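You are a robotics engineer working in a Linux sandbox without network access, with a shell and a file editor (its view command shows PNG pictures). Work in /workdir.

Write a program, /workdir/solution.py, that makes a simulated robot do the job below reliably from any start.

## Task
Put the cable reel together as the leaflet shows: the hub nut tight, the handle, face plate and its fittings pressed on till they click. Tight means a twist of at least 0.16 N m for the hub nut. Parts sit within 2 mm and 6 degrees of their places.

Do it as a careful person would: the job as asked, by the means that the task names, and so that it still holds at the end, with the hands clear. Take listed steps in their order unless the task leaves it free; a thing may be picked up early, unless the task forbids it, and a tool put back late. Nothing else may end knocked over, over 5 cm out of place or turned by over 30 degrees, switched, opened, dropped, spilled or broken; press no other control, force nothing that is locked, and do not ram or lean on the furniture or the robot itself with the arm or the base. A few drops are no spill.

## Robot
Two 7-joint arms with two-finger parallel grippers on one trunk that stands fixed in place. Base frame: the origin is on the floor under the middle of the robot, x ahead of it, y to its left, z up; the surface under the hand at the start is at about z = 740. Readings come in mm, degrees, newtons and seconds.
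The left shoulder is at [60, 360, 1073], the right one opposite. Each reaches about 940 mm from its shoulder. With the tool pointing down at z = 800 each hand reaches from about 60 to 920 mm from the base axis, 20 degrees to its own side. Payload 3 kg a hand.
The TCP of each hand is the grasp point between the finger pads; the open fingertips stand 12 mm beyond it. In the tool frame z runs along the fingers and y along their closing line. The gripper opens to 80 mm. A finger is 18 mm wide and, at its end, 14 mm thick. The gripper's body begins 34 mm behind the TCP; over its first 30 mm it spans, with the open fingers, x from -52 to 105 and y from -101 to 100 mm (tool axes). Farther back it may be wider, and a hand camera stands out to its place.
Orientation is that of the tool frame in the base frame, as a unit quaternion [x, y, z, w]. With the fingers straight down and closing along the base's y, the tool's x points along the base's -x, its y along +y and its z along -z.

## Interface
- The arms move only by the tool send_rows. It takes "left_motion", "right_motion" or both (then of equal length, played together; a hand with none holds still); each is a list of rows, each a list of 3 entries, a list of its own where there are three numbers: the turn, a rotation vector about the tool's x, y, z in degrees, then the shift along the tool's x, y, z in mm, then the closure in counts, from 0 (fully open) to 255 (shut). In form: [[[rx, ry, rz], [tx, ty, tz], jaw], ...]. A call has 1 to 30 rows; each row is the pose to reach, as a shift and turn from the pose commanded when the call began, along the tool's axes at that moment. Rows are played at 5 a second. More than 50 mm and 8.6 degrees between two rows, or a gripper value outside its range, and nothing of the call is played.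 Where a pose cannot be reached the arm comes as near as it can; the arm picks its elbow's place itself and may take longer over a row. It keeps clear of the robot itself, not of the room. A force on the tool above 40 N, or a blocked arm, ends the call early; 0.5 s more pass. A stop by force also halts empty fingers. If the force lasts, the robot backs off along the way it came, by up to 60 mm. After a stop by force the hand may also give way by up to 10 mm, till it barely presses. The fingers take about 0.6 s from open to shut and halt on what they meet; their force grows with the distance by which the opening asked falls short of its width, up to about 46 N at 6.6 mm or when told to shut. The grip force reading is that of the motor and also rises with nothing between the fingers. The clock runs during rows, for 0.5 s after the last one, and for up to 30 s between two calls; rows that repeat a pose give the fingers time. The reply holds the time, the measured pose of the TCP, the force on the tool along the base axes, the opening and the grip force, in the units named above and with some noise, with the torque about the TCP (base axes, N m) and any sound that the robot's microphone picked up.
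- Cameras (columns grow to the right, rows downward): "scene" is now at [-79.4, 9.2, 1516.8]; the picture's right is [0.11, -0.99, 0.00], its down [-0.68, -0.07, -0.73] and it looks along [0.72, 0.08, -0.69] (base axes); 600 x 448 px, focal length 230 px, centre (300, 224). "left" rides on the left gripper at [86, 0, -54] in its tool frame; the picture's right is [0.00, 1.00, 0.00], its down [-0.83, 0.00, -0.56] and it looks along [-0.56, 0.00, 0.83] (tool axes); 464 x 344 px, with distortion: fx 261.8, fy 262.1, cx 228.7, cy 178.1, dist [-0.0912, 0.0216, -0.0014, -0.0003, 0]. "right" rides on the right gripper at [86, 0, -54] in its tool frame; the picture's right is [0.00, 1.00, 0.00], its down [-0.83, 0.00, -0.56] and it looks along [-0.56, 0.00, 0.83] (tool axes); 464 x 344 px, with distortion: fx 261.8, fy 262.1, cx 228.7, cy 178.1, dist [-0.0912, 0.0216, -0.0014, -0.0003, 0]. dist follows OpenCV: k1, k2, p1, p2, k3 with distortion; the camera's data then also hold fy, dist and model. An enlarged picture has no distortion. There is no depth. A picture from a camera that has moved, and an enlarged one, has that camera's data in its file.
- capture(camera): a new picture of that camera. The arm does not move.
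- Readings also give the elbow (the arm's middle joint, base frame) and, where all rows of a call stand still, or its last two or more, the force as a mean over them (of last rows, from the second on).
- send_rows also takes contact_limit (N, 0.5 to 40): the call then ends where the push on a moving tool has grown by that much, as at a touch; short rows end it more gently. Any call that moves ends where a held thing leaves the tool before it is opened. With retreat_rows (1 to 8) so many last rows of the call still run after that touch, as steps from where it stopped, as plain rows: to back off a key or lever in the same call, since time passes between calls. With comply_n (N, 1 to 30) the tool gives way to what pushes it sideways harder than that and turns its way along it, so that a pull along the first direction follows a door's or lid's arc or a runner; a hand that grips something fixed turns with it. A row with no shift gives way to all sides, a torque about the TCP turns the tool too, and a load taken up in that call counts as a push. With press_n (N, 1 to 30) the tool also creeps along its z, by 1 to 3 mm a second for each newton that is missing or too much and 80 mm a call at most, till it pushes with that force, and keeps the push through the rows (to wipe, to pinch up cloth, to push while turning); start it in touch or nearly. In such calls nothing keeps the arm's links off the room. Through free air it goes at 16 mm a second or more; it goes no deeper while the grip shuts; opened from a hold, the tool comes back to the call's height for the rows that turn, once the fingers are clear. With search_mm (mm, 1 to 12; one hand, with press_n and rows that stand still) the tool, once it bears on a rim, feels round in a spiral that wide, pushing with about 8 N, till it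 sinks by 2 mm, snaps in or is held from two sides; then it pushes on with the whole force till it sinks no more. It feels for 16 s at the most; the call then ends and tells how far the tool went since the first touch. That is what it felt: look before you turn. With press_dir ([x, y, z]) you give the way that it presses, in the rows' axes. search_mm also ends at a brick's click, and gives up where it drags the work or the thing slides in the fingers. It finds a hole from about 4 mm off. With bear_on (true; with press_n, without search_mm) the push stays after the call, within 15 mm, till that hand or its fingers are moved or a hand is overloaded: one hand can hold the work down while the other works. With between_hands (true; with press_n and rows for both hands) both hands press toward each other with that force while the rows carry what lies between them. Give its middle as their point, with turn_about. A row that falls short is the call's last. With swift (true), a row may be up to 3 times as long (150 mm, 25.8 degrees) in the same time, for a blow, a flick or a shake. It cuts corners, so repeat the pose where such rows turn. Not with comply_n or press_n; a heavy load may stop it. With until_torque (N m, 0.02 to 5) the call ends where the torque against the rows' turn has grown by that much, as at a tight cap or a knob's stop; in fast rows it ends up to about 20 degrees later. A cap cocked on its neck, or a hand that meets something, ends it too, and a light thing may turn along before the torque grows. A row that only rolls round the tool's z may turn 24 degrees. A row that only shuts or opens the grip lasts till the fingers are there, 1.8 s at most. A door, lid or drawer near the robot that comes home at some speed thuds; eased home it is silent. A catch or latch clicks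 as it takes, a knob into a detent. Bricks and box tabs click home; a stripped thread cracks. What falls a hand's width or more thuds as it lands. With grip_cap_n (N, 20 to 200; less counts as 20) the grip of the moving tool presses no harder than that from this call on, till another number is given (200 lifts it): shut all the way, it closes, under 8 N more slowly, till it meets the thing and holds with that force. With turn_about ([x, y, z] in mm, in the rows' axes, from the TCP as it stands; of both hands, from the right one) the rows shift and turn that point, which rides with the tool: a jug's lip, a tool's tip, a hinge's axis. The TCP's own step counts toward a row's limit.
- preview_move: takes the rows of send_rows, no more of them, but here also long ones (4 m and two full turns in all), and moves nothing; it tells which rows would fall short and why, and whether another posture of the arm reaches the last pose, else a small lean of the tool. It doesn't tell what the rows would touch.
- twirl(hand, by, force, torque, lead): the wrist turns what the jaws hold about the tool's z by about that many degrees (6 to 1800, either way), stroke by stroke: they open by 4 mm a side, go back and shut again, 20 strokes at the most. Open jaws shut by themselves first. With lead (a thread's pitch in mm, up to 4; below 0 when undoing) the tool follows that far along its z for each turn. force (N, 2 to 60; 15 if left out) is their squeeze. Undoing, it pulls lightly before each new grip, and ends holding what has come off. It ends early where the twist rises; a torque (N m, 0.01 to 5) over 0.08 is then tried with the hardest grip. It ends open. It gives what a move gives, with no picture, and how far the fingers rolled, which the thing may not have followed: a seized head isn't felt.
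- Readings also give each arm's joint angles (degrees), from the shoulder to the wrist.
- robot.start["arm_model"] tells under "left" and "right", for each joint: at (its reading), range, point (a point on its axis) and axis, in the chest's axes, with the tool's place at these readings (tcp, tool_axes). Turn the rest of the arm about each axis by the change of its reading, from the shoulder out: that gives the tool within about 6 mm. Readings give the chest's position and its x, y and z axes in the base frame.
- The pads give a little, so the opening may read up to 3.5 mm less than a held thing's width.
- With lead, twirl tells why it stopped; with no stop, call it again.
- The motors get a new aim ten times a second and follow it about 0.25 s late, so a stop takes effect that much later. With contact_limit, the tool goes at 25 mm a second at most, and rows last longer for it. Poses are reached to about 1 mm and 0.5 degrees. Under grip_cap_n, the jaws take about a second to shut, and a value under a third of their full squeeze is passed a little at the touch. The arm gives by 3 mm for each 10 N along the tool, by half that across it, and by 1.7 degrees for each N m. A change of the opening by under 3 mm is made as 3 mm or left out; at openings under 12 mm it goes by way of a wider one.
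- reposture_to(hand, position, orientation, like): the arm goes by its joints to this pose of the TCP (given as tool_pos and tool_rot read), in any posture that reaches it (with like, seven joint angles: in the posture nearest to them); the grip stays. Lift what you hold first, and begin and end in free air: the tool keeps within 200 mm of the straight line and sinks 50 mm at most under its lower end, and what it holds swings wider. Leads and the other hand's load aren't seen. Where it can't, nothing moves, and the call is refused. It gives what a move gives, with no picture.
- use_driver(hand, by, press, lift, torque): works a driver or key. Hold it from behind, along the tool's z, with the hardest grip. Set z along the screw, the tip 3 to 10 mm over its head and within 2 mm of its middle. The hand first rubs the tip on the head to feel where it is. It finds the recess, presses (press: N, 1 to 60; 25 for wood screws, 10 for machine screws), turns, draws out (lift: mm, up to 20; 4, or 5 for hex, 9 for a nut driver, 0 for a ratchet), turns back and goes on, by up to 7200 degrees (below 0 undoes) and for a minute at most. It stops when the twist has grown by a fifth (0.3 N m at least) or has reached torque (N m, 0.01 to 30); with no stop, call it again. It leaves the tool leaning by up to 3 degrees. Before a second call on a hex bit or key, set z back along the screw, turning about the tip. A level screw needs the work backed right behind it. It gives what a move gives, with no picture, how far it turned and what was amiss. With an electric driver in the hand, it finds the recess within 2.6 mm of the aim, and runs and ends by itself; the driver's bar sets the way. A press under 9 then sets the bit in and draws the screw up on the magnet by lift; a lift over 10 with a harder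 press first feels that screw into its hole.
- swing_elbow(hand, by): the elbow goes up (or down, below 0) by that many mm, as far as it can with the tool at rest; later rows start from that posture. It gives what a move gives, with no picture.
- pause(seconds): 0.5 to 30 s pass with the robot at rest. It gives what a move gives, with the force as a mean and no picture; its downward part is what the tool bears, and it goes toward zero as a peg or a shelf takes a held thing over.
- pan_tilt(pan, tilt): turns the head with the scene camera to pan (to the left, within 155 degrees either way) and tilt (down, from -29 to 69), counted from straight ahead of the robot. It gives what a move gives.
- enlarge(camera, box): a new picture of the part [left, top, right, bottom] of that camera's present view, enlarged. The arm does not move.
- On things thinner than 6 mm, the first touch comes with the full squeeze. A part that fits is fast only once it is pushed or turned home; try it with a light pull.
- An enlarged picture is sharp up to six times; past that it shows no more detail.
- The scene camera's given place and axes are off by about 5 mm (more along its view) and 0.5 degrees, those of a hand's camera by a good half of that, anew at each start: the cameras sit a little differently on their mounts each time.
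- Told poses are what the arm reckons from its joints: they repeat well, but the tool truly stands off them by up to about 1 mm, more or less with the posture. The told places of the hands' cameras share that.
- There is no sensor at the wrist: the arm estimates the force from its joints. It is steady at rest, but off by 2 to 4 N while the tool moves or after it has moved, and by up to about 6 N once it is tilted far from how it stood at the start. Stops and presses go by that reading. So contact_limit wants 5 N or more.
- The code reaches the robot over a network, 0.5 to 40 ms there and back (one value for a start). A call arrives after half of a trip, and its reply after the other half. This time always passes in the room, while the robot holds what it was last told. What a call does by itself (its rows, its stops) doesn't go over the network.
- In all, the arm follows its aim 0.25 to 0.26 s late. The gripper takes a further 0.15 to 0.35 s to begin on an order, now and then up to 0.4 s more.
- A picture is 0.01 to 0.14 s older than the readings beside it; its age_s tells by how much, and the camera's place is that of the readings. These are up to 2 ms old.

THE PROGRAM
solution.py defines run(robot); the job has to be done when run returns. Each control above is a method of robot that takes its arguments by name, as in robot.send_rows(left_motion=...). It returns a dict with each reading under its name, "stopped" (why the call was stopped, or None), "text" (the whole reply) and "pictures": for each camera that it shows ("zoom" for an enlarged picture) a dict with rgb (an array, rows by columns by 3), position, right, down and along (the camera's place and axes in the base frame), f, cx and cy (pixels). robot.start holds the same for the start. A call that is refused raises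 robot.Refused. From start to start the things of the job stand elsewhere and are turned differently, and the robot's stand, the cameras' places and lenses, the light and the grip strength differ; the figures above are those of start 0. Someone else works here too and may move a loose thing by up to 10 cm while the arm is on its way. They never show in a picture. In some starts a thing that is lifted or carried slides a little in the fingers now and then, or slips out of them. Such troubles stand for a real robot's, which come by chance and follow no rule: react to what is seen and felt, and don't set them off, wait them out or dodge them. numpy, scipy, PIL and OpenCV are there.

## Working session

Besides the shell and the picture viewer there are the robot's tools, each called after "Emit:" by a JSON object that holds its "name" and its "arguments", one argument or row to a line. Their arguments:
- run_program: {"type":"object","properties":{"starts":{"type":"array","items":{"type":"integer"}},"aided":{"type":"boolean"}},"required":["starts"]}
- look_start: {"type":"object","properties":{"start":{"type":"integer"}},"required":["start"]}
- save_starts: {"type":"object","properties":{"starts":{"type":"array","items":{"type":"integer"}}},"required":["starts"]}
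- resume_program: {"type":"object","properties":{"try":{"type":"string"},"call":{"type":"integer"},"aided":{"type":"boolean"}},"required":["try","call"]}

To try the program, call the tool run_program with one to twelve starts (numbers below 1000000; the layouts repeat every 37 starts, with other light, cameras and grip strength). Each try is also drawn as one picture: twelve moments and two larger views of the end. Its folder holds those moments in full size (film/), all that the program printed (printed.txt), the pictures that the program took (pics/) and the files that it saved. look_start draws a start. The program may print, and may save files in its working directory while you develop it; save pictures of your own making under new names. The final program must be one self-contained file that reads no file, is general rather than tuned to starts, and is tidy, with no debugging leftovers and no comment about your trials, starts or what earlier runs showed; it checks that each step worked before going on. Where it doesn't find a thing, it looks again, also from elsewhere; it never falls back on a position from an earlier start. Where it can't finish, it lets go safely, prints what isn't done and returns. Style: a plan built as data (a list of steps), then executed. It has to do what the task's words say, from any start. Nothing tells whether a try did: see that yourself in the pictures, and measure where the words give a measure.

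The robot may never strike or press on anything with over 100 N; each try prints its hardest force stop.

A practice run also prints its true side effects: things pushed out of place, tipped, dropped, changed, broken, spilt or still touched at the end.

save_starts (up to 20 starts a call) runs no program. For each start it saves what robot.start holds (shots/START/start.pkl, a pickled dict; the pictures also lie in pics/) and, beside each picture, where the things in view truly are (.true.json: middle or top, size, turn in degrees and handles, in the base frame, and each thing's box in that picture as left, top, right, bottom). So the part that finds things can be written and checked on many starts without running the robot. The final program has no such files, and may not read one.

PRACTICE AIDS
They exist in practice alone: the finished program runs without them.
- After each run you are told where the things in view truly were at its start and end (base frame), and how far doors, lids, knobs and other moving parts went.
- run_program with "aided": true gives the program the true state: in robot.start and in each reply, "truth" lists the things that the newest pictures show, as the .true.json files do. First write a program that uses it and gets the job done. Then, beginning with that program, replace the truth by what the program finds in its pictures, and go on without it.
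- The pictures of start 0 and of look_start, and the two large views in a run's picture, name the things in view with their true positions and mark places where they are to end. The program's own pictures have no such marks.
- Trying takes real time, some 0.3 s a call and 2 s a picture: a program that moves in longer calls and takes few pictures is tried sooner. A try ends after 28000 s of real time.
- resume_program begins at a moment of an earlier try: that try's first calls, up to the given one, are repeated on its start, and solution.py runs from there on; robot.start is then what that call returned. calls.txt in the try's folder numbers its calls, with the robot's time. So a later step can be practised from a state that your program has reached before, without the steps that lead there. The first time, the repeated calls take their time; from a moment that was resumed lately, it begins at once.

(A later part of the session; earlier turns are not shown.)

```bash
cd /workdir; cat src/l_skills.py
```

```text
# ---------------------------------------------------------------- the work itself

THREAD_PITCH = 1.25
TIGHT = 0.4         # N m to which the nut is drawn, well over what is asked
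HOVER = 60          # from where a hand looks at what it is about to take


@dataclass
class Clip:
    """How a part is pressed on till it clicks."""
    point: tuple                # of the part, for the fingertips to press on
    gap: float                  # between the fingertips
    in_hand: bool = True        # whether it is first pressed as it is held


@dataclass(eq=False)
class Fitting:
    """A part's place on the reel, and how it gets there."""
    kind: Kind
    host: Kind
    seat: np.ndarray            # in the host's frame
    entry: float                # height over the seat at which it first meets the host
    drop: float = 0.0           # height over the seat at which it is let go
    perch: float = 0.0          # height over the seat at which it then stays
    snug: float = 3.0           # how much higher it may stick, though it has found its way
    clip: Clip = None
    part: Part = None

    @property
    def let_go_in_shell(self):
        """The pose at which the part is let go, in the shell's frame."""
        return shift(z=self.drop) @ (self.seat if self.host is REEL_SHELL else PLATE_SEAT @ self.seat)

    def holds(self, pose):
        """Whether a part at that pose in the host's frame is in this place."""
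        middle = self.kind.solid.middle
        x, y, z = place(pose, middle) - place(self.seat, middle)
        return np.hypot(x, y) < 2.5 and -2.5 < z < self.perch + self.snug and tilt_of(self.kind.tidied(pose)) < 7


class Fitter:
    def __init__(self, robot):
        self.link, self.bench = Link(robot), Bench()
        self.mover = Mover(self.link, self.bench)
        self.planner, self.eyes = self.mover.planner, Eyes(self.link, self.bench, self.mover)
        self.clipped = []       # the fittings so far that click
        self.is_upset = False   # whether a setback has yet to be recovered from

    # ------------------------------------------------------------ finding

    def survey(self):
        self.eyes.survey()

    def host(self, kind):
        if not any(part.kind is kind for part in self.bench.parts):
            self.eyes.find(kind)
        return self.bench.the(kind)

    def go_to_see(self, part, side=0, hand=None):
        """Bring a camera to one of two good views of a part; returns its hand."""
        distance, top = 130 + 1.2 * part.kind.solid.radius, place(part.pose, (*part.kind.solid.middle[:2], part.kind.solid.high[2]))
        _, hand, *tools = self.planner.viewpoints(part, top, distance, hand or self.mover.active)
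        self.mover.travel(hand, tools[side], gap=60)
        return hand

    def look_from_above(self, part, hand=None, slack=(3, 3, 0.3, 0.1, 0.1, 3), reach=4):
        """Go and look at a part on the bench; returns whether it is there."""
        return self.eyes.look(self.go_to_see(part, hand=hand), part, slack, reach)

    def sight_reel(self, hand=None):
        """Make sure where the reel stands, finding it anew if it has been moved."""
        shell = self.host(REEL_SHELL)
        top = next((part for part in self.bench.joined_to(shell) if part.kind is FACE_PLATE), shell)
        if not self.look_from_above(top, hand):
            self.eyes.find_reel(shell)
            if not self.look_from_above(top, hand):
                raise Setback("the reel isn't to be seen")

    # ------------------------------------------------------------ carrying

    def fetch(self, fitting):
        """Get the part for a fitting into a hand, well held; returns it with its seat, turned to suit that hand."""
        kind, host = fitting.kind, self.host(fitting.host)
        for _ in range(16):
            if self.mover.active.upper_arm_twist > 70:
                self.mover.park(self.mover.active)
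            if not self.bench.loose(kind) or (kind in self.bench.last_seen and kind in self.bench.missing()):
                self.eyes.find(kind, host.pose @ shift(z=fitting.perch) @ fitting.seat)
            goal, parts = shift(z=fitting.drop) @ host.pose @ fitting.seat, self.bench.loose(kind)
            on_reel = [part for part in parts if self.bench.is_on_reel(part)]
            hop, part = min(((self.planner.route(part, goal, self.mover.active), part) for part in on_reel or parts),
                            key=lambda pair: min(pair[0].price, 200) - 3 * pair[1].is_sure)
            if not part.is_sure:
                self.eyes.inspect(part)
            elif fitting.holds(inverse(host.pose) @ part.pose):
                return part, fitting.seat
            elif on_reel and kind is FACE_PLATE:
                self.set_aside(part)
            elif not np.isfinite(hop.price):
                self.clear_way(fitting, part)
            elif self.take(part, hop):
                if hop.is_last:
                    return part, fitting.seat @ inverse(goal) @ hop.end
                self.put_down(part, hop.end)
        raise Setback(f"the {kind.name} can't be got into a good hold")

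    def clear_way(self, fitting, part):
        """Move what keeps a part from being taken to its place: a loose neighbour, or else the reel."""
        neighbour = self.planner.hindrance(part)
        if neighbour:
            self.set_aside(neighbour)
        elif self.slide_reel([(part, fitting.let_go_in_shell)]):
            part.is_sure = False
        else:
            self.eyes.refute(part)
            raise Setback(f"there is no way to take the {part.kind.name} to its place")

    def set_aside(self, part):
        """Move a loose part to a free place on the board."""
        if self.eyes.make_sure(part):
            hop = self.planner.aside(part)
            if np.isfinite(hop.price) and self.take(part, hop):
                self.put_down(part, hop.end)

    def secure(self):
        """Bring onto the board what lies between it and the table's front edge, and might roll off."""
        def at_risk():
            return [part for part in self.bench.parts
                    if part.kind.mark is BLIND_HOLE and place(inverse(self.bench.board), part.middle)[0] < 3 - BOARD_HALF[0]]

        for _ in range(3):
            for part in at_risk():
                self.set_aside(part)

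    def approach(self, part, hop):
        """Bring the open fingers around a part, after a look at it; returns whether it still lay as it seemed to."""
        hand, mover, axis = hop.hand, self.mover, part.pose[:3, 2]
        grasp = inverse(part.pose) @ hop.start @ hop.grasp
        hover = part.pose @ grasp @ shift(z=-HOVER - 0.5 * part.kind.solid.radius)
        hover[2, 3] = max(hover[2, 3], self.planner.clearance(hand, hover, hover, 60) + 20)
        mover.travel(hand, hover, gap=max(opening_for(hop.width), 40))
        lies_flat = part.kind.stance_of(part.pose)[1] < 0.5
        if not self.eyes.look(hand, part, (3, 3, 0.3, 0.1, 0.1, 4) if lies_flat else (1.5, 1.5, 0.7, 1.5, 1.5, 2), 3.5):
            part.is_sure = False
            return False
        if axis @ part.pose[:3, 2] < 0:
            return False
        if part.kind.is_round:
            part.seen_at(moved_to(swung(hop.start[:3, 2] * np.sign(hop.start[:3, 2] @ part.pose[:3, 2]), part.pose[:3, 2])
                                  @ hop.start @ hop.grasp @ inverse(grasp), part.pose[:3, 3]))
        tool = part.pose @ grasp
        mover.travel(hand, shift(z=22) @ tool, gap=opening_for(hop.width))
        if hand.creep(tool, 7) and hand.pose[2, 3] > tool[2, 3] + 1.5:
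            part.is_sure = False
            raise Setback(f"the fingers met something over the {part.kind.name}")
        hand.settle(tool, tolerance=0.5, tries=2)
        return True

    def take(self, part, hop):
        hand = hop.hand
        if part.kind is FACE_PLATE and hop.is_last:
            self.sight_reel(hand)       # the plate, once held, hides it
        grasp = inverse(part.pose) @ hop.start @ hop.grasp
        if not self.approach(part, hop):
            return False
        self.mover.grip(hand, part, hop.width)
        part.placing = part.pose @ grasp @ inverse(hop.grasp)
        part.hand_over(holder=hand)
        part.placing[1, 3] = inverse(hop.grasp)[1, 3]
        self.mover.lift(hand, 15, 60)
        return True

    def put_down(self, part, pose):
        """Set the held part on the board at about that pose."""
        hand, kind = part.holder, part.kind
        self.mover.travel(hand, shift(z=20) @ pose @ inverse(part.placing))
        tool = pose @ inverse(part.placing)
        self.eyes.look_in_hand(hand, part)
        lowest = place(tool @ part.placing, kind.solid.creases[:, :3])[:, 2].min()
        hand.creep(shift(z=BOARD_TOP + 0.2 - lowest) @ tool, 6)
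        self.mover.check_load(hand)
        self.mover.release(hand, part)
        part.placing = self.bench.settled(kind, part.pose, 30)
        part.is_sure = kind.stance_of(part.pose)[1] < 0.5
        self.mover.lift(hand, 25)

    def clear_hands(self):
        """After a setback: put down what is held, and come away."""
        for hand in self.mover.hands:
            part, hand.aim = self.bench.held_by(hand), hand.pose
            if part:
                self.mover.lift(hand, 25, 50)
                self.put_down(part, self.planner.way_out(hand, part))
                part.is_sure = False
            elif hand.pose[2, 3] < SAFE_HEIGHT:
                if hand.reading("grip_force") > 5 and hand.gap > 2:
                    hand.open_to(min(hand.gap + 9, 80))
                hand.move(shift(z=SAFE_HEIGHT - hand.aim[2, 3]) @ hand.aim, speed=80)

    def recover(self):
        """Start afresh, with empty hands and a new look at the reel, unless a large part may have fallen on it."""
        self.withdraw()
        if not {FACE_PLATE, WINDING_DRUM} & set(self.bench.missing()):
            self.sight_reel()
        self.is_upset = False

    def withdraw(self):
        self.clear_hands()
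        for hand in self.mover.hands:
            self.mover.park(hand)

    def make_room(self, fittings):
        """See to it that the coming fittings can be reached with ease."""
        work = {}
        for fitting in fittings:
            free = [part for part in self.bench.loose(fitting.kind) if part not in work]
            work.update({part: fitting.let_go_in_shell for part in free[:1]})
        self.slide_reel(list(work.items()))

    def slide_reel(self, work):
        """Slide the reel to where some work is easier; returns whether there was such a place."""
        self.sight_reel()
        shell = self.bench.the(REEL_SHELL)
        choice = self.planner.better_place(shell, work)
        if choice is None:
            return False
        member, hop = choice
        if not self.approach(member, hop):
            raise Setback("the reel isn't where it was")
        hand, start = hop.hand, shell.pose
        self.mover.grip(hand, member, hop.width)
        hold, end = inverse(start) @ shift(z=0.3) @ hand.aim, hop.end @ inverse(member.pose) @ start
        count = int(max(norm((end - start)[:3, 3]) / 10, norm(turn_between(start, end)) / 5)) + 2
        stopped = hand.play([slid(start, end, share) @ hold for share in np.linspace(0, 1, count)])
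        reached = hand.pose @ inverse(hold)
        shell.seen_at(moved_to(levelled(reached), (*reached[:2, 3], start[2, 3])))
        hand.open_to(opening_for(hop.width) + 2)
        self.mover.lift(hand, 35)
        self.sight_reel(hand)
        if stopped:
            raise Setback(f"the reel didn't slide freely ({stopped})")
        return True

    # ------------------------------------------------------------ fitting

    def fit_part(self, fitting):
        """Put a part in its place and, if it is one that clicks, press it home."""
        if fitting.clip and fitting not in self.clipped:
            self.clipped.append(fitting)
        if fitting.part is None:
            part, seat = self.fetch(fitting)
            if part.holder:
                self.insert(fitting, part, seat)
            part.host, part.placing, fitting.part = self.bench.the(fitting.host), shift(z=fitting.perch) @ seat, part
        self.confirm(fitting)
        self.press_home()

    def insert(self, fitting, part, seat):
        """Lower the held part into its place, feeling for the way if it stops short, and let it go."""
        hand, mover, host = part.holder, self.mover, self.bench.the(fitting.host)

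        def tool_at(height):
            return shift(z=height) @ host.pose @ seat @ inverse(part.placing)

        def rise():
            return part.pose[2, 3] - (host.pose @ seat)[2, 3]

        def is_in():
            return rise() < fitting.drop + fitting.snug or (fitting.clip and self.all_clicked())

        for twist in (0, 0, 1.5, -3):
            self.aim_at(part, host, tool_at(fitting.entry + (70 if part.kind is WINDING_DRUM else 25)))
            if not np.isfinite(tool_prices(hand, self.bench.relief(), tool_at(fitting.drop + 1)[None], np.array([hand.gap]))[0]):
                raise Setback(f"the {part.kind.name} sits badly in the fingers")
            seat = seat @ rot_z(twist)
            if hand.creep(tool_at(fitting.entry + 3), 8) and rise() > fitting.entry + 5:
                raise Setback(f"something is in the way of the {part.kind.name}")
            hand.settle(tool_at(fitting.entry + 3), part.placing[:3, 3], tries=3)
            end = fitting.drop or -2
            hand.creep(tool_at(end), 6)
            for feel in ({"comply_n": 1}, {"search_mm": 3}):
                if not is_in():
                    hand.push(10, rows=4, **feel)
                    hand.ease()
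                if not is_in():
                    hand.creep(shift(z=end - rise()) @ hand.aim, 6)
            mover.check_load(hand)
            if is_in() or rise() < fitting.entry - 10:
                break
            mover.lift(hand, fitting.entry + 6 - rise(), 40)
        else:
            raise Setback(f"the {part.kind.name} doesn't go into its place")
        if fitting.clip and fitting.clip.in_hand:
            self.bear_down(hand)
            hand.ease()
        mover.release(hand, part, host)
        mover.lift(hand, 30)

    def aim_at(self, part, host, tool):
        """From over the seat, see where the host is and how the part sits in the fingers."""
        hand = part.holder
        self.mover.travel(hand, tool)
        if not self.eyes.look_in_hand(hand, part):
            self.mover.check_load(hand)
            raise Setback(f"the {part.kind.name} can't be made out in the fingers")
        if part.kind is not FACE_PLATE and not self.eyes.look(hand, host, (1.5, 1.5, 0.3, 0.1, 0.1, 0.6)):
            raise Setback("the reel isn't where it was")

    def all_clicked(self):
        return self.link.clicks >= len(self.clipped)

    def bear_down(self, hand):
        """Press down, harder and harder, until there is a click."""
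        for force in (18, 30):
            if not self.all_clicked():
                hand.push(force, comply_n=1.5)

    def press_home(self):
        """Press on the clipped parts, the newest first, as long as a click is missing."""
        for fitting in reversed(self.clipped):
            if not self.all_clicked():
                self.poke(fitting)
        if not self.all_clicked():
            raise Setback(f"the {self.clipped[-1].kind.name} doesn't click")

    def poke(self, fitting):
        """Press on a placed part with the fingertips."""
        part, clip = fitting.part, fitting.clip
        yaws = range(0, 360, 15) if clip.gap == 0 else (90, 270) if part.kind is CARRYING_HANDLE else range(0, 360, 90)
        tools = [part.pose @ tool_pose(np.add(clip.point, 3 * UP), yaw, lean) @ shift(z=-FINGERTIP) for yaw in yaws for lean in (0, -8, 8)]
        price, hand, tool = self.planner.best_tool(tools, clip.gap, [part], self.mover.active)
        if not np.isfinite(price):
            raise Setback(f"the {part.kind.name} is out of reach for pressing")
        self.mover.travel(hand, shift(z=fitting.snug + 6) @ tool, gap=clip.gap)
        hand.creep(shift(z=-8) @ tool, 6)
        for depth in (8, 14, 22):
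            self.bear_down(hand)
            if not self.all_clicked():
                hand.play([shift(z=-depth) @ hand.aim] * 3)
        hand.ease()
        self.mover.go(hand, shift(z=30) @ tool, 60)

    def confirm(self, fitting):
        """See that a part sits in its place, from where the hand is, else from afresh; returns its height over the seat."""
        part, hand = fitting.part, self.mover.active
        self.mover.travel(hand, shift(z=25 + 0.6 * part.kind.solid.radius) @ hand.aim, gap=max(hand.gap, 40))
        for attempt in range(3):
            if attempt:
                self.sight_reel()
                hand = self.go_to_see(part, attempt - 1)
            view = self.eyes.view(hand, place(part.pose, part.kind.solid.creases[:, :3]), 8, part)
            result = self.eyes.refit(part, view, (0.7, 0.7, 3, 1.5, 1.5, 1.5), fitting.snug)
            if result.score > SEEN and fitting.holds(inverse(part.host.pose) @ result.pose):
                return result.pose[2, 3] - (part.host.pose @ fitting.seat)[2, 3]
        part.hand_over()
        part.placing, part.is_sure, fitting.part = result.pose if result.score > SEEN else part.pose, False, None
        raise Setback(f"the {part.kind.name} doesn't sit in its place")

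    # ------------------------------------------------------------ the nut and the plate's bearing

    def tighten(self, fitting):
        """Run the nut down, then draw it tight while pressing the reel onto the board."""
        if fitting.part is None:
            self.fit_part(fitting)
        nut, shell, hold = fitting.part, fitting.part.host, fitting.seat @ shift(z=11.5 + PAD_CENTRE)
        tools = [shell.pose @ hold @ tool_pose((0, 0, 0), yaw) for yaw in range(0, 360, 10)]
        hand = self.planner.best_tool(tools, 42, [nut], self.mover.active)[1]
        tool = min(tools, key=lambda pose: abs(hand.posture(pose[None])[3][0] + 45 - 85 * hand.sign))
        self.mover.travel(hand, shift(z=HOVER) @ tool, gap=42)
        if not self.eyes.look(hand, shell, (1.5, 1.5, 0.3, 0.1, 0.1, 0.6)):
            raise Setback("the reel isn't where it was")
        tool = moved_to(tool, (shell.pose @ hold)[:3, 3])
        for _ in range(10):
            self.mover.go(hand, shift(z=THREAD_PITCH) @ tool, 50)
            hand.settle(shift(z=THREAD_PITCH) @ tool, tolerance=0.4, tries=2)
            stopped = self.link.call("twirl", hand=hand.side, by=360, force=20, lead=THREAD_PITCH, torque=0.12)["stopped"]
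            hand.aim = hand.pose
            if stopped:
                nut.placing = fitting.seat
                break
        self.mover.go(hand, tool, 40)
        twist = self.draw_tight(hand, nut) if stopped else 0.0
        self.mover.lift(hand, 30)
        if self.confirm(fitting) > 4 or twist < TIGHT:
            raise Setback("the hub nut doesn't come tight")

    def draw_tight(self, hand, nut):
        """Turn the nut by small steps while bearing on it; returns the twist reached."""
        self.mover.grip(hand, nut, 31.2)
        slack, twist = hand.twist(), 0.0
        for _ in range(25):
            hand.play([hand.aim @ rot_z(2 if twist > 0.1 else 4)] * 3, press_n=15)
            twist = hand.twist() - slack
            if twist >= TIGHT:
                break
        hand.push(4)
        hand.open_to(42)
        return twist

    def align_plate(self):
        """The plate turns with the drum: if it has been turned, nudge a peg till its label is toward the handle again."""
        plate, handle = self.bench.the(FACE_PLATE), self.bench.the(CARRYING_HANDLE)
        pegs = [part for part in self.bench.parts if part.kind is WINDING_PEG]
        for _ in range(5):
            self.sight_reel()
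            seen = plate.pose
            if not self.look_from_above(handle, slack=(6, 6, 0.5, 0.2, 0.2, 4), reach=8):
                raise Setback("the handle isn't to be seen")
            bearing = np.clip(wrap(heading(place(inverse(seen), handle.middle)) + 90), -25, 25)
            plate.seen_at(seen)
            if abs(bearing) < 2.5:
                return
            tools = [tool_pose(peg.middle + 8 * UP, heading(peg.middle - plate.middle) + yaw, lean)
                     for peg in pegs for yaw in (0, 180) for lean in (-15, 0, 15)]
            _, hand, tool = self.planner.best_tool(tools, 20, pegs, self.mover.active)
            self.mover.travel(hand, shift(z=22) @ tool, gap=20)
            if not hand.creep(tool, 7):
                hand.creep(seen @ rot_z(bearing + 2.3 * np.sign(bearing)) @ inverse(seen) @ tool, 15)
                plate.seen_at(seen @ rot_z(bearing))
            self.mover.lift(hand, 30)
        raise Setback("the face plate's label doesn't point to the handle")
```

```bash
cd /workdir; cat src/e_arm.py src/j_mover.py src/m_plan.py
```

```text
# ---------------------------------------------------------------- the arms

class Setback(Exception):
    """A step went wrong, and may be tried anew."""


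POINTING_DOWN = rot_y(180)
UPPER_ARM, FOREARM, FOREARM_BEND, WRIST_OFFSET, WRIST_TO_TOOL = 326.6, 392.8, 12.1, 88.0, 207.0
EASY_POSTURE = (0, -30, 0, 150, 0, 60, 0)
ROLL_RANGE = (-192.0, 102.0)    # of the last joint, clear of its ends


def tool_pose(position, yaw=0.0, lean=0.0):
    """Fingers down; at yaw 0 the camera is on the robot's side, and a lean above 0 raises it."""
    return shift(*position) @ rot_z(yaw) @ POINTING_DOWN @ rot_y(lean)


def split_turn(pose):
    """A tool's orientation as its swing away from pointing down and its yaw."""
    swing = swung(-UP, pose[:3, 2])
    return turn_between(np.eye(4), swing), heading(-(swing.T @ pose)[:3, 0])


class Hand:
    """One arm with its gripper and camera."""

    def __init__(self, link, side):
        self.link, self.side, self.sign = link, side, 1 if side == "left" else -1
        model = link.robot.start["arm_model"][side]
        self.shoulder = np.array(link.robot.start["chest position"], float) + model["point"][0]
        self.mount, self.tint, self.aim, self.jaw = CAMERA_MOUNT, 1.0, self.pose, 0

    def reading(self, name):
        return np.array(self.link.readings[f"{self.side}_{name}"], float)

    @property
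    def pose(self):
        pose = shift(*self.reading("tool_pos"))
        pose[:3, :3] = Rotation.from_quat(self.reading("tool_rot")).as_matrix()
        return pose

    @property
    def gap(self):
        return float(self.reading("finger_gap"))

    @property
    def force(self):
        return self.reading("force")

    def posture(self, poses):
        """Stretch (mm), forearm twist, wrist bend and roll with the elbow up, for an array of tool poses."""
        fingers, flange = poses[:, :3, 2], poses[:, :3, 3] - WRIST_TO_TOOL * poses[:, :3, 2] - self.shoulder
        offset = unit(flange * (1, 1, 0))
        for _ in range(6):
            wrist = flange - WRIST_OFFSET * offset
            stretch, ahead = np.linalg.norm(wrist, axis=1), unit(wrist * (1, 1, 0))
            corner = (stretch ** 2 + FOREARM ** 2 - UPPER_ARM ** 2) / (2 * stretch * FOREARM)
            pitch = np.arcsin(wrist[:, 2] / stretch) - np.arccos(np.clip(corner, -1, 1)) - np.radians(FOREARM_BEND)
            forearm = ahead * np.cos(pitch)[:, None] + UP * np.sin(pitch)[:, None]
            hinge = unit(np.cross(forearm, fingers))
            offset = np.cross(fingers, hinge)
        twist = np.degrees(np.arccos(np.clip((hinge * np.cross(UP, ahead)).sum(1), -1, 1)))
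        bend = np.degrees(np.arccos(np.clip((forearm * fingers).sum(1), -1, 1)))
        roll = np.degrees(np.arctan2((offset * poses[:, :3, 1]).sum(1), -(offset * poses[:, :3, 0]).sum(1)))
        return stretch, twist, bend, wrap(-self.sign * roll + 45) - 45

    def strain(self, poses):
        """How awkward each tool pose is for this arm: 0 at ease, infinite out of reach."""
        stretch, twist, bend, roll = self.posture(poses)
        spare_roll = np.minimum(roll - ROLL_RANGE[0], ROLL_RANGE[1] - roll)
        cost = ((np.maximum(stretch - 660, 0) / 25) ** 2 + (np.maximum(30 - bend, 0) / 10) ** 2
                + (np.maximum(twist - 70, 0) / 25) ** 2 + (np.maximum(25 - spare_roll, 0) / 20) ** 2
                + 0.3 * (roll / 180) ** 2)
        fine = (stretch > 235) & (stretch < 708) & (bend > 7) & (bend < 150) & (twist < 115) & (spare_roll > 0)
        return np.where(fine, cost, np.inf)

    def line(self, start, end, speed):
        """Poses a row apart from start to end, turning the way that the wrist allows."""
        (swing_a, yaw_a), (swing_b, yaw_b) = split_turn(start), split_turn(end)
        rolls = self.posture(np.array([start, end]))[3]
        if start is self.aim:
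            rolls[0] += 360 * round((self.reading("joint angles")[6] - rolls[0]) / 360)
        roll_a, roll_b = self.sign * rolls
        sweep = wrap(heading(end[:3, 3] - self.shoulder) - heading(start[:3, 3] - self.shoulder))
        turn = roll_b - roll_a + sweep + wrap(yaw_b - yaw_a - (roll_b - roll_a + sweep))
        count = int(max(norm(end[:3, 3] - start[:3, 3]) / (speed / 5), (abs(turn) + norm(swing_b - swing_a)) / 7.5)) + 1
        shares = np.arange(1, count + 1) / count
        if count > 1:
            shares = np.r_[0.35 / count, shares[:-1], 1 - 0.35 / count, 1]
        return [shift(*(start[:3, 3] + s * (end[:3, 3] - start[:3, 3]))) @ spin(swing_a + s * (swing_b - swing_a))
                @ rot_z(yaw_a + s * turn) @ POINTING_DOWN for s in shares]

    def play(self, poses, **options):
        """Send the tool through the poses; returns why it stopped early, if it did."""
        for first in range(0, len(poses), 20):
            back = inverse(self.aim)
            steps = [back @ pose for pose in poses[first:first + 20]]
            rows = [[turn_between(np.eye(4), step).tolist(), step[:3, 3].tolist(), self.jaw] for step in steps]
            reply = self.link.call("send_rows", **{f"{self.side}_motion": rows}, **options)
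            self.aim = trued(poses[first + len(steps) - 1])
            if reply["stopped"] or "press_n" in options:
                self.aim = self.pose
            if reply["stopped"]:
                return reply["stopped"]
        return None

    def trust_reading(self, share):
        """Rows count from the commanded pose, which is never told: keep its estimate near the measured one."""
        error = np.r_[self.pose[:3, 3] - self.aim[:3, 3], turn_between(self.aim, self.pose)]
        far = norm(error[:3]) > 1.5 or norm(error[3:]) > 0.8
        self.aim = nudged(self.aim, error * (1.0 if far else share), self.aim[:3, 3])

    def move(self, *poses, speed=220.0, **options):
        """Go through free air, in straight lines."""
        path = [pose for a, b in zip((self.aim, *poses), poses) for pose in self.line(a, b, speed)]
        stopped = self.play(path + path[-1:], **options)
        self.trust_reading(0.4)
        return stopped

    def settle(self, pose, point=(0, 0, 0), tolerance=0.2, tries=6):
        """Bring a point of the tool to within the tolerance, sideways, of where the pose has it."""
        for _ in range(tries):
            error = place(pose, point) - place(self.pose, point)
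            if norm(error[:2]) < tolerance and abs(error[2]) < 0.6 and norm(turn_between(self.pose, pose)) < 0.35:
                return
            self.trust_reading(0.6)
            self.move(pose, speed=40)

    @property
    def upper_arm_twist(self):
        """How far the arm has strayed from holding its elbow up."""
        return abs(self.reading("joint angles")[2])

    def straighten(self, pose):
        """Go to a pose in free air with the elbow up, if it has strayed."""
        if self.upper_arm_twist > 12:
            self.link.call("reposture_to", hand=self.side, position=pose[:3, 3].tolist(), like=list(EASY_POSTURE),
                           orientation=Rotation.from_matrix(pose[:3, :3]).as_quat().tolist())
            self.aim = self.pose

    def set_jaw(self, gap):
        """The opening to ask for with the next rows."""
        self.jaw = int(np.clip(round(255 * (1 - gap / 80)), 0, 255))

    def open_to(self, gap):
        self.set_jaw(gap)
        return self.play([self.aim] * 3)

    def creep(self, pose, limit):
        """Go slowly to a pose, or until the tool touches something."""
        return self.play(self.line(self.aim, pose, 25), contact_limit=limit)

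    def push(self, force, rows=6, **options):
        """Press straight down."""
        return self.play([self.aim] * rows, press_n=force, press_dir=(-self.aim[2, :3]).tolist(), **options)

    def ease(self):
        """End a push, which leaves the commanded pose far under the tool."""
        self.push(4, comply_n=1.5)
        self.aim = shift(z=-2.5) @ self.pose

    def rest(self):
        self.link.call("pause", seconds=0.5)

    def twist(self):
        """The torque on the tool about the upright, as a mean of some readings."""
        readings = []
        for _ in range(4):
            self.rest()
            readings.append(self.reading("moment")[2])
        return np.mean(readings)


class Link:
    """The line to the robot, with the newest readings and a count of the clips that hold."""

    def __init__(self, robot):
        self.robot, self.readings, self.clicks = robot, robot.start, 0

    def call(self, name, **arguments):
        reply = getattr(self.robot, name)(**arguments)
        if "t" in reply:
            self.readings = reply
        heard = " ".join(line for line in reply["text"].splitlines() if line.startswith("heard"))
        self.clicks += heard.count("snap") + heard.count("click") - heard.count("pop")
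        return reply

    def enlarge(self, camera, directions):
        """An enlarged picture that holds the given directions (in the camera's frame)."""
        lens = self.robot.start["pictures"][camera]
        size = np.array(lens["rgb"].shape[1::-1], float)
        flat = np.clip(directions[:, :2] / np.maximum(directions[:, 2:], 1.0), -1.4, 1.4)
        squared = (flat ** 2).sum(1, keepdims=True)
        k1, k2 = lens.get("dist", (0, 0))[:2]
        pixels = np.clip((lens["cx"], lens["cy"]) + lens["f"] * flat * (1 + k1 * squared + k2 * squared ** 2), 0, size)
        extent = size * np.clip((np.ptp(pixels, axis=0) / size).max(), 1 / 6, 1)
        corner = np.clip((pixels.min(0) + pixels.max(0) - extent) / 2, 0, size - extent)
        box = np.minimum(np.r_[corner, corner + extent], np.tile(size, 2))
        return self.zoom(camera, box)

    def zoom(self, camera, box):
        return self.call("enlarge", camera=camera, box=[float(side) for side in box])["pictures"]["zoom"]


# ---------------------------------------------------------------- moving about the bench

PARKING = np.array([400.0, 480.0, 1050.0])      # of the left hand; the right one's lies opposite
SAFE_HEIGHT = BOARD_TOP + 110                   # of an empty hand, over any part wherever it has been put


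class Mover:
    """Takes the hands about, one at a time, and notices when a load is lost."""

    def __init__(self, link, bench):
        self.bench, self.hands = bench, [Hand(link, side) for side in ("left", "right")]
        self.planner, self.active, self.widths = Planner(bench, self.hands), None, {}

    def park(self, hand):
        spot = tool_pose(PARKING * (1, hand.sign, 1), -40 * hand.sign)
        if norm(hand.pose[:3, 3] - spot[:3, 3]) > 10:
            hand.move(shift(z=max(BOARD_TOP + 170 - hand.aim[2, 3], 0)) @ hand.aim, spot)
        hand.straighten(spot)

    def use(self, hand):
        if self.active not in (None, hand):
            self.park(self.active)
        self.active = hand

    def travel(self, hand, target, gap=None):
        """Go to a pose over whatever lies between, opening or closing the empty fingers on the way."""
        self.use(hand)
        start, is_far = hand.aim, norm((target - hand.aim)[:2, 3]) > 70
        level = self.planner.clearance(hand, start, target, gap or hand.gap) + 8
        if is_far and not self.bench.held_by(hand):
            level = max(level, SAFE_HEIGHT)
        rise, descent = (shift(z=max(level - pose[2, 3], 0)) @ pose for pose in (start, target))
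        if rise[2, 3] > start[2, 3] + 0.5:
            self.go(hand, rise, 150)
        if gap is not None:
            hand.set_jaw(gap)
        self.go(hand, descent, 220 if is_far else 140)
        if descent[2, 3] > target[2, 3] + 0.5:
            self.go(hand, target, 100)

    def go(self, hand, pose, speed):
        """Go straight through free air, and make sure of getting there with the load."""
        for _ in range(2):
            stopped = hand.move(pose, speed=speed)
            self.check_load(hand)
            if stopped:
                raise Setback(f"the {hand.side} hand was stopped: {stopped}")
            if norm((hand.pose - pose)[:3, 3]) < 4 and norm(turn_between(hand.pose, pose)) < 3:
                return
            if norm(hand.force) > 12:
                break
        raise Setback(f"the {hand.side} hand falls short of its aim")

    def lift(self, hand, height, speed=80):
        self.go(hand, shift(z=height) @ hand.aim, speed)

    def grip(self, hand, part, width):
        """Shut the fingers on a part; they centre it between them."""
        hand.open_to(0)
        found = self.widths[hand] = hand.gap
        if not max(width - 4.5, 0.5 * width) < found < width + 2.5:
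            hand.open_to(max(opening_for(width), min(found + 6, 80)))
            part.is_sure = False
            raise Setback(f"the fingers shut at {found:.1f} mm on the {part.kind.name}, not at {width:.1f} mm")

    def release(self, hand, part, host=None):
        hand.open_to(opening_for(self.widths[hand] + 1))
        part.hand_over(host=host)

    def check_load(self, hand):
        part = self.bench.held_by(hand)
        if part and hand.gap < 0.55 * self.widths[hand]:
            part.hand_over()
            self.bench.lose(part)
            raise Setback(f"the {part.kind.name} slipped out of the fingers")


# ---------------------------------------------------------------- the plan

PLATE_SEAT = shift(z=47.5)
TRIES = 8       # of one step


@dataclass
class Step:
    title: str
    skill: object       # a method of Fitter
    arguments: tuple = ()
    is_needed: bool = True      # or only a help for later steps


def make_plan():
    """The leaflet's steps, in its order."""
    nut = Fitting(HUB_NUT, REEL_SHELL, shift(z=34), entry=11.5, drop=6.5, perch=7.5)
    inside = [Fitting(CARRYING_HANDLE, REEL_SHELL, shift(0, -122.4, 16.8), entry=14.5, clip=Clip((0, 15.4, 17), 76, in_hand=False)),
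              Fitting(LEAD_GUIDE, REEL_SHELL, shift(90, 0, 9), entry=44),
              Fitting(NYLON_WASHER, REEL_SHELL, shift(z=8.5), entry=37, drop=7),
              Fitting(WINDING_DRUM, REEL_SHELL, shift(z=16.8), entry=29),
              Fitting(NYLON_WASHER, REEL_SHELL, shift(z=25.4), entry=20),
              nut]
    outside = [Fitting(FACE_PLATE, REEL_SHELL, PLATE_SEAT, entry=6, clip=Clip((0, 0, 24.6), 46)),
               Fitting(SOCKET_MODULE, FACE_PLATE, shift(z=9.4), entry=16, clip=Clip((0, 0, 24.3), 28, in_hand=False)),
               Fitting(RESET_CAP, FACE_PLATE, shift(*CAP_PIN, 17.5), entry=7, clip=Clip((0, 0, 11), 0)),
               Fitting(PILOT_LENS, FACE_PLATE, shift(*LENS_PIN, 17.5), entry=7, clip=Clip((0, 0, 11), 0)),
               *(Fitting(WINDING_PEG, FACE_PLATE, shift(*pin, 17), entry=9, snug=7.3, clip=Clip((0, 0, 24), 0)) for pin in PEG_PINS)]

    def fit_all(fittings):
        return [Step("bring the shell within reach", Fitter.make_room, (fittings,), is_needed=False),
                *(Step(f"fit the {fitting.kind.name}", Fitter.fit_part, (fitting,)) for fitting in fittings)]

    return [Step("find the parts", Fitter.survey),
            Step("secure parts that lie at the table's edge", Fitter.secure, is_needed=False),
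            *fit_all(inside),
            Step("tighten the hub nut", Fitter.tighten, (nut,)),
            *fit_all(outside),
            Step("turn the face plate's label toward the handle", Fitter.align_plate),
            Step("make sure that all clips hold", Fitter.press_home)]


def carry_out(step, fitter, setbacks):
    """Do one step, recovering from setbacks; returns whether the work can go on."""
    for _ in range(TRIES):
        try:
            if fitter.is_upset:
                fitter.recover()
            step.skill(fitter, *step.arguments)
            return True
        except setbacks as setback:
            fitter.is_upset = True
            print(f"{step.title}: {setback}")
    return not step.is_needed


def run(robot):
    fitter, plan, setbacks = Fitter(robot), make_plan(), (Setback, robot.Refused, ValueError)
    while plan and carry_out(plan[0], fitter, setbacks):
        plan.pop(0)
    for _ in range(TRIES):
        try:
            fitter.withdraw()
            break
        except setbacks as setback:
            print(f"take the hands away: {setback}")
    print("Not done: " + "; ".join(step.title for step in plan) if plan else "The cable reel is put together.")
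```

```bash
cd /workdir; cat src/f_kinds.py src/g_world.py; cat t6.py t7.py; cat sm.sh
```

```text
# ---------------------------------------------------------------- what is known of each kind of part

# Ranges of hue (degrees), saturation and brightness.
ORANGE, RED = ((8, 28), (0.7, 1), (0.08, 2)), ((-15, 9), (0.5, 1), (0.08, 2))
YELLOW, BLUE = ((38, 68), (0.55, 1), (0.12, 2)), ((205, 245), (0.2, 1), (0.06, 2))
PALE, GREY, DARK = (((-20, 340), (0, saturation), brightness)
                    for saturation, brightness in ((0.31, (0.17, 2)), (0.2, (0.09, 1)), (0.3, (0, 0.5))))
UPRIGHT, ON_SIDE, ON_EDGE, UPSIDE_DOWN = np.eye(4), rot_y(90), rot_x(90), rot_y(180)
ALL_ROUND = [rot_z(angle) for angle in range(0, 360, 15)]
X_AXIS, Y_AXIS, Z_AXIS = np.eye(3)


@dataclass
class Pinch:
    """A place at which a part can be taken between the fingers."""
    point: tuple
    axis: np.ndarray
    width: float
    floor: float = 0.0      # height of the part's own surface under the fingertips
    price: float = 0.0      # of a hold that is less sure than others


@dataclass
class Mark:
    """What tells a round part's lower end: there an inner ring is lower in some tone than an outer one."""
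    inner: tuple            # radii
    outer: tuple
    tone: object            # of colours
    facing: float           # least cosine between the end's axis and a line of sight that shows it


BLIND_HOLE = Mark((0.8, 1.6, 2.4), (4.5, 5.2), lambda rgb: rgb.mean(1) + 1.5, 0.25)
BARE_COLLAR = Mark((6.5, 7.5), (12, 13), lambda rgb: (rgb[:, 2] + 4) / (rgb[:, 0] + 4), 0.7)


def opening_for(width):
    return np.maximum(width + 8, 14)


@dataclass(eq=False)
class Kind:
    name: str
    solid: Solid
    paint: tuple
    pinches: list
    count: int = 1
    stances: tuple = ((UPRIGHT, 0),)        # how it can rest, each with the turn after which it looks much the same
    symmetries: list = field(default_factory=lambda: [np.eye(4)])
    lookalikes: list = field(default_factory=list)      # changes of pose that hardly show from afar
    twists: tuple = ()                      # turns about its upright that it may have made unnoticed
    proof: float = 0.38                     # least score at which a close look counts as having found it
    mark: Mark = None

    @property
    def is_round(self):
        return len(self.symmetries) >= len(ALL_ROUND)

    def slopes(self, rest):
        """Tilts at which it can be let go over the board, and falls level into a way of resting."""
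        tipping = np.degrees(np.arctan2(2 * self.solid.high[0], self.solid.high[2]))
        limit = 0.75 * (tipping if abs(rest[2, 2]) > 0.5 else 90 - tipping) * self.is_round
        return [slope for slope in (0, -10, 10, -25, 25) if abs(slope) <= limit]

    def at_rest(self, turn, position):
        """The pose with that orientation whose middle lies over the position, and lowest point level with it."""
        offsets = (self.solid.creases[:, :3] - self.solid.middle) @ turn[:3, :3].T
        return shift(*position) @ shift(z=-offsets[:, 2].min()) @ moved_to(turn, 0) @ shift(*-self.solid.middle)

    def stance_of(self, pose):
        """The nearest way of resting, as the direction in the part that is up, and the angle to it."""
        ups = [(symmetry @ stance.T)[:3, 2] for stance, _ in self.stances for symmetry in self.symmetries]
        up = max(ups, key=lambda direction: direction @ pose[2, :3])
        return up, angle_between(up, pose[2, :3])

    def tidied(self, pose):
        """The same placing, told so that the part is most nearly upright, and a round one's y level."""
        if self.is_round:
            pose = pose @ rot_z(heading(-pose[2, :2]))
        return max((pose @ symmetry for symmetry in self.symmetries), key=lambda other: round(other[2, 2], 6))

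    def grasps(self):
        """Tool poses in the part's frame, with the width held and a price for a poor hold."""
        found = []
        for (stance, _), pinch in itertools.product(self.stances, self.pinches):
            rest = self.at_rest(stance, (0, 0, 0))
            point, axis = place(rest, pinch.point), rest[:3, :3] @ pinch.axis
            for side, lean, lift in itertools.product(SIDES, range(-50, 60, 10), (0, 1.5, 3)):
                dip = PAD_HALF * (np.cos(np.radians(lean)) + abs(np.sin(np.radians(lean))))
                height = max(point[2], pinch.floor + 1.2 + dip) + lift
                if abs(axis[2]) < 0.1:
                    tool = tool_pose((*point[:2], height), heading(axis) + 90 * side, lean) @ shift(z=-PAD_CENTRE)
                    grasp = inverse(rest) @ tool
                    points = np.vstack([finger_points(opening_for(pinch.width)), BODY_POINTS])
                    if self.solid.depth(place(grasp, points)).max() < -0.7:
                        found.append((grasp, pinch.width, pinch.price + 0.4 * lift))
        return [np.array(column) for column in zip(*found)]

    def fitting_prices(self):
        """For each grasp, the price of fitting the part with it: fingers and camera should look along its upright."""
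        grasps, _, holds = self.grasps
        fingers_off, sight_off = (np.degrees(np.arccos(abs(poses[:, 2, 2]).clip(0, 1))) for poses in (grasps, grasps @ CAMERA_MOUNT))
        return holds + (fingers_off / 15) ** 2 + (np.maximum(sight_off - 45, 0) / 6) ** 2


def turned_over(solid):
    return shift(*solid.middle) @ UPSIDE_DOWN @ shift(*-solid.middle)


def wall_pinches(radius, width, height, angles):
    return [Pinch(radius * compass(angle) + height * UP, compass(angle), width) for angle in angles]


def plug_kind(name, solid, paint, count, heights, proof):
    pinches = [Pinch((0, 0, z), Y_AXIS, 2 * solid.high[0], price=abs(z - heights[0]) / 8) for z in heights]
    pinches.append(Pinch(solid.middle, Z_AXIS, solid.high[2], price=1))
    return Kind(name, solid, paint, pinches, count, ((UPRIGHT, 0), (ON_SIDE, 180), (UPSIDE_DOWN, None)),
                ALL_ROUND, [turned_over(solid)], proof=proof, mark=BLIND_HOLE)


EVERY_TURN = [rot_z(angle) for angle in range(3, 360, 3)]
SOME_TWISTS = tuple(side * angle for angle in range(3, 19, 3) for side in SIDES)
REEL_SHELL = Kind("reel shell", SHELL, DARK, wall_pinches(91.5, 5, 44, range(30, 345, 15)),
                  lookalikes=EVERY_TURN, twists=SOME_TWISTS)
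FACE_PLATE = Kind("face plate", PLATE, ORANGE, [Pinch((0, 0, 21), axis, 58.5, 16.9) for axis in (X_AXIS, Y_AXIS)],
                  lookalikes=EVERY_TURN, twists=SOME_TWISTS)
WINDING_DRUM = Kind("winding drum", DRUM, ORANGE, wall_pinches(56, 4, 28.5, [0]), symmetries=ALL_ROUND)
CARRYING_HANDLE = Kind("carrying handle", HANDLE, DARK,
                       [Pinch((0, -17.15, 9), Y_AXIS, 15.7)] + [Pinch((s * 45, 1, 9), X_AXIS, 16, price=3) for s in SIDES],
                       stances=((UPRIGHT, 360),))
SOCKET_MODULE = Kind("socket module", SOCKET, PALE, [Pinch((0, 0, 21), axis, 58.9, 15) for axis in (X_AXIS, Y_AXIS)],
                     stances=((UPRIGHT, 360),))
NYLON_WASHER = Kind("nylon washer", WASHER, PALE, [Pinch((0, 0, 4), Y_AXIS, 36), Pinch((6, 0, 4), Y_AXIS, 36, price=6)], 2,
                    symmetries=ALL_ROUND + [turn @ turned_over(WASHER) for turn in ALL_ROUND])
HUB_NUT = Kind("hub nut", NUT, BLUE,
               [Pinch((0, 0, 11), Y_AXIS, 31.2), Pinch((0, 0, 8), Z_AXIS, 14.25), Pinch((5, 0, 11), Y_AXIS, 31.2, price=8)],
               stances=((UPRIGHT, 0), (ON_SIDE, 180), (UPSIDE_DOWN, None)), symmetries=ALL_ROUND, twists=(-12, 12),
               proof=0.33, mark=BARE_COLLAR,
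               lookalikes=[over @ rot_z(angle) for over in (UPRIGHT, turned_over(NUT)) for angle in (0, 12, 24)][1:])
LEAD_GUIDE = Kind("lead guide", GUIDE, GREY, [Pinch((0, 0, 34.7), X_AXIS, 17), Pinch((0, 0, 25), Y_AXIS, 38, price=1)],
                  stances=((UPRIGHT, 180), (ON_SIDE, 180), (ON_EDGE, 180)),
                  symmetries=[turn @ over for turn in (UPRIGHT, rot_z(180)) for over in (UPRIGHT, turned_over(GUIDE))])
RESET_CAP = plug_kind("reset cap", CAP, RED, 1, [5.5, 9], 0.38)
PILOT_LENS = plug_kind("pilot lens", CAP, YELLOW, 1, [5.5, 9], 0.38)
WINDING_PEG = plug_kind("winding peg", PEG, DARK, 3, [16, 12, 8, 20], 0.5)
KINDS = [REEL_SHELL, FACE_PLATE, WINDING_DRUM, CARRYING_HANDLE, SOCKET_MODULE, HUB_NUT, NYLON_WASHER,
         RESET_CAP, PILOT_LENS, LEAD_GUIDE, WINDING_PEG]


# ---------------------------------------------------------------- the bench and what lies on it

TABLE, BOARD_TOP = 740.0, 749.5


@dataclass(eq=False)
class Part:
    kind: Kind
    placing: np.ndarray     # in the frame of its host or holder, else of the base
    host: "Part" = None
    holder: Hand = None
    is_sure: bool = False   # whether the way it lies is known well enough to take it

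    @property
    def frame(self):
        carrier = self.host or self.holder
        return np.eye(4) if carrier is None else carrier.pose

    @property
    def pose(self):
        return self.frame @ self.placing

    @property
    def middle(self):
        return place(self.pose, self.kind.solid.middle)

    @property
    def root(self):
        return self if self.host is None else self.host.root

    def seen_at(self, pose):
        """Take this as its pose; what it is joined to goes along, except that the face plate turns by itself."""
        root = self.root
        if self.kind is FACE_PLATE and self.host:
            self.placing = self.placing @ rot_z(heading((inverse(self.pose) @ pose)[:3, 0]))
        root.placing = trued(inverse(root.frame) @ pose @ inverse(self.pose) @ root.pose)

    def hand_over(self, host=None, holder=None):
        """Let another part or a hand carry it from now on, or nothing."""
        pose, self.host, self.holder = self.pose, host, holder
        self.placing = inverse(self.frame) @ pose


class Relief:
    """A map of heights around the board. What lies beyond the board's surroundings counts as taken."""

    CELL, CORNER, SHAPE = 1.5, np.array([-390.0, -690.0]), (540, 920)

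    def __init__(self, board, parts):
        self.board, self.back, self.widened = board, inverse(board), {}
        x, y = np.meshgrid(*(c + self.CELL * np.arange(n) for c, n in zip(self.CORNER, self.SHAPE)), indexing="ij", sparse=True)
        behind, beside = x - BOARD_HALF[0], abs(y) - BOARD_HALF[1]
        heights = np.select([behind > 90, behind > 45, (beside > 100) & (y < 0), (abs(x) < BOARD_HALF[0]) & (beside < 0)],
                            [TABLE + 270, TABLE + 120, TABLE + 50, BOARD_TOP], TABLE).astype(np.float32)
        for part in parts:
            points = place(part.pose, part.kind.solid.skin)
            np.maximum.at(heights.reshape(-1), self.cells(points), points[:, 2].astype(np.float32))
        self.heights = cv2.morphologyEx(heights, cv2.MORPH_CLOSE, np.ones((3, 3), np.uint8))

    def cells(self, points):
        local = (points[..., :2] @ self.back[:2, :2].T + (self.back[:2, 3] - self.CORNER)) / self.CELL + 0.5
        index = np.clip(local.astype(int), 0, np.array(self.SHAPE) - 1)
        return index[..., 0] * self.SHAPE[1] + index[..., 1]

    def height(self, points, margin=0.0):
        """The greatest height within the margin of each point."""
        if margin not in self.widened:
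            size = 2 * round(margin / self.CELL) + 1
            self.widened[margin] = cv2.dilate(self.heights, cv2.getStructuringElement(cv2.MORPH_ELLIPSE, (size, size)))
        return self.widened[margin].reshape(-1)[self.cells(points)]

    def distances(self):
        return self.CELL * cv2.distanceTransform((self.heights < BOARD_TOP + 2).astype(np.uint8), cv2.DIST_L2, 5)

    def room(self, points):
        """How far each point lies, sideways, from the nearest thing."""
        return self.distances.reshape(-1)[self.cells(points)]

    def intrusion(self, points, margin):
        """How far each set of points reaches down into things; below zero it is clear."""
        return (self.height(points, margin) - points[..., 2]).max(-1)


class Bench:
    """The board and the parts, as last seen."""

    def __init__(self):
        self.board, self.parts, self.last_seen = None, [], {}

    def loose(self, kind):
        return [part for part in self.parts if part.kind is kind and part.host is None]

    def missing(self):
        return [kind for kind in KINDS for _ in range(kind.count - sum(part.kind is kind for part in self.parts))]

    def the(self, kind):
        return next(part for part in self.parts if part.kind is kind)

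    def lose(self, part):
        """Strike off a part that isn't where it was."""
        self.last_seen[part.kind] = part.middle
        self.parts.remove(part)

    def held_by(self, hand):
        return next((part for part in self.parts if part.holder is hand), None)

    def others(self, *parts):
        return [other for other in self.parts if other not in parts]

    def joined_to(self, part):
        return [other for other in self.parts if other.root is part.root]

    def is_on_reel(self, part):
        """Whether a loose part lies in, on or against the reel."""
        return norm((part.middle - self.the(REEL_SHELL).pose[:3, 3])[:2]) < 88 + part.kind.solid.high[0]

    def riders(self, part):
        """The fittings that help to tell how the face plate is turned; none for any other part."""
        return [other for other in self.parts if other.host is part and part.kind is FACE_PLATE]

    def shape(self, part):
        return Group(part.kind.solid, [(rider.kind.solid, rider.placing) for rider in self.riders(part)])

    def relief(self, *without):
        return Relief(self.board, [other for other in self.others(*without) if other.holder is None])

    def blockers(self, *without):
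        return [(other.kind.solid, other.pose) for other in self.others(*without)]

    def overhang(self, points):
        """How far points lie beyond the board's edges, along its x and y."""
        return abs(place(inverse(self.board), points)[..., :2]) - BOARD_HALF

    def has_room_for(self, part, pose):
        """Whether a part can lie at a pose without being sunk in the bench or in another part."""
        points = place(pose, part.kind.solid.skin[:400])
        depths = [solid.depth(place(inverse(other), points)) for solid, other in self.blockers(part)]
        return np.max(depths + [np.where(self.overhang(points).max(1) < -5, BOARD_TOP, TABLE) - points[:, 2]]) < 4.5

    def settled(self, kind, pose, limit):
        """The pose laid flat on the board or the table, if it is within a limit (degrees) of that."""
        up, angle = kind.stance_of(pose)
        middle, turn = place(pose, kind.solid.middle), swung(pose[:3, :3] @ up, UP) @ pose
        level = BOARD_TOP if self.overhang(middle).max() < 0 else TABLE
        flat = kind.at_rest(turn, (*middle[:2], level))
        return flat if angle < limit and norm(place(flat, kind.solid.middle) - middle) < 0.5 * limit else pose
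import sys,time,glob,pickle,numpy as np,cv2,dv
cv2.setNumThreads(1)
g=dv.load(); globals().update(g); np.set_printoptions(suppress=True,linewidth=200,precision=1)
class R: pass
r=R(); r.start=pickle.load(open('shots/5/start.pkl','rb')); link=Link(r); hands=[Hand(link,x) for x in ('left','right')]
def load(path):
    v,b,out,d=dv.dumped(g,path)
    for p,(n,pose,host,held,wo) in zip(b.parts,d['parts']):
        if host: p.hand_over(host=[q for q in b.parts if q.kind.name==host][0])
    return b,Planner(b,hands)
def show(h): return 'none' if not np.isfinite(h.price) else f'{h.hand.side} {h.price:.1f} last {h.is_last} w {h.width} lean {tilt_of(h.start@h.grasp@POINTING_DOWN):.0f} {tilt_of(h.end@h.grasp@POINTING_DOWN):.0f} endtilt {tilt_of(h.end):.0f} {h.end[:3,3]}'
def chain(b,pl,p,goal):
    for n in range(4):
        t=time.time(); h=pl.route(p,goal); print('  ',p.kind.name,show(h),f'{time.time()-t:.0f}s')
        if h.is_last: break
        p.placing=b.settled(p.kind,h.end,30)
if __name__=='__main__':
    b,pl=load('runs/027_start42/d0140_view.pkl'); shell=b.the(REEL_SHELL); t=time.time()
    c=pl.better_place(shell,[(b.the(LEAD_GUIDE),shift(90,0,9))]); print(c and (show(c[1]),heading((c[1].end@inverse(c[1].start))[:3,0])),time.time()-t)
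    b,pl=load(sorted(glob.glob('runs/027_start53/d081*_view.pkl'))[0]); p=b.the(PILOT_LENS); goal=b.the(FACE_PLATE).pose@shift(*LENS_PIN,17.5)
    chain(b,pl,p,goal)
    p.placing=PILOT_LENS.at_rest(UPSIDE_DOWN,(600,-50,BOARD_TOP)); chain(b,pl,p,goal)
    for name,seat,pose in (('nut',shift(z=40.5),UPSIDE_DOWN),('nut',shift(z=40.5),ON_SIDE),('guide',shift(90,0,9),ON_SIDE),('guide',shift(90,0,9),ON_EDGE)):
        b,pl=load(sorted(glob.glob('runs/027_start48/d*_view.pkl'))[8]); p=[q for q in b.parts if name in q.kind.name][0]; p.host=None
        p.placing=p.kind.at_rest(rot_z(30)@pose,(470,200,BOARD_TOP)); print(name); chain(b,pl,p,b.the(REEL_SHELL).pose@seat)
from t6 import *
def topmap(b, marks=(), out=None, scale=1.0):
    r=b.relief(); xs=np.arange(950,380,-1/scale); ys=np.arange(520,-420,-1/scale)
    X,Y=np.meshgrid(xs,ys,indexing='ij'); H=r.height(np.stack([X,Y,X*0],-1))
    im=cv2.applyColorMap(np.clip((H-735)*3,0,255).astype('uint8'),cv2.COLORMAP_JET)[...,::-1].copy()
    for x in range(400,950,100): cv2.putText(im,str(x),(0,int((950-x)*scale)),0,.4,(255,255,255)); im[int((950-x)*scale),::6]=255
    for y in range(-400,520,100): cv2.putText(im,str(y),(int((520-y)*scale),10),0,.4,(255,255,255)); im[::6,int((520-y)*scale)]=255
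    for p in b.parts:
        if p.host is None: cv2.putText(im,p.kind.name.split()[-1],(int((520-p.middle[1])*scale),int((950-p.middle[0])*scale)),0,.4,(255,255,255))
    if out: dv.grid([im],1,out)
    return im
if __name__=='__main__':
    ims=[topmap(load(p)[0],scale=.8) for p in sys.argv[1:]]
    dv.grid(ims,2)
#!/bin/bash
# summary of runs: sm.sh 022
for d in /workdir/runs/$1_start*; do echo "== $(basename $d) $(tail -1 $d/calls.txt)"; grep -v '^\[' $d/dev.log | cut -c1-220 | head -${2:-14}; done
```

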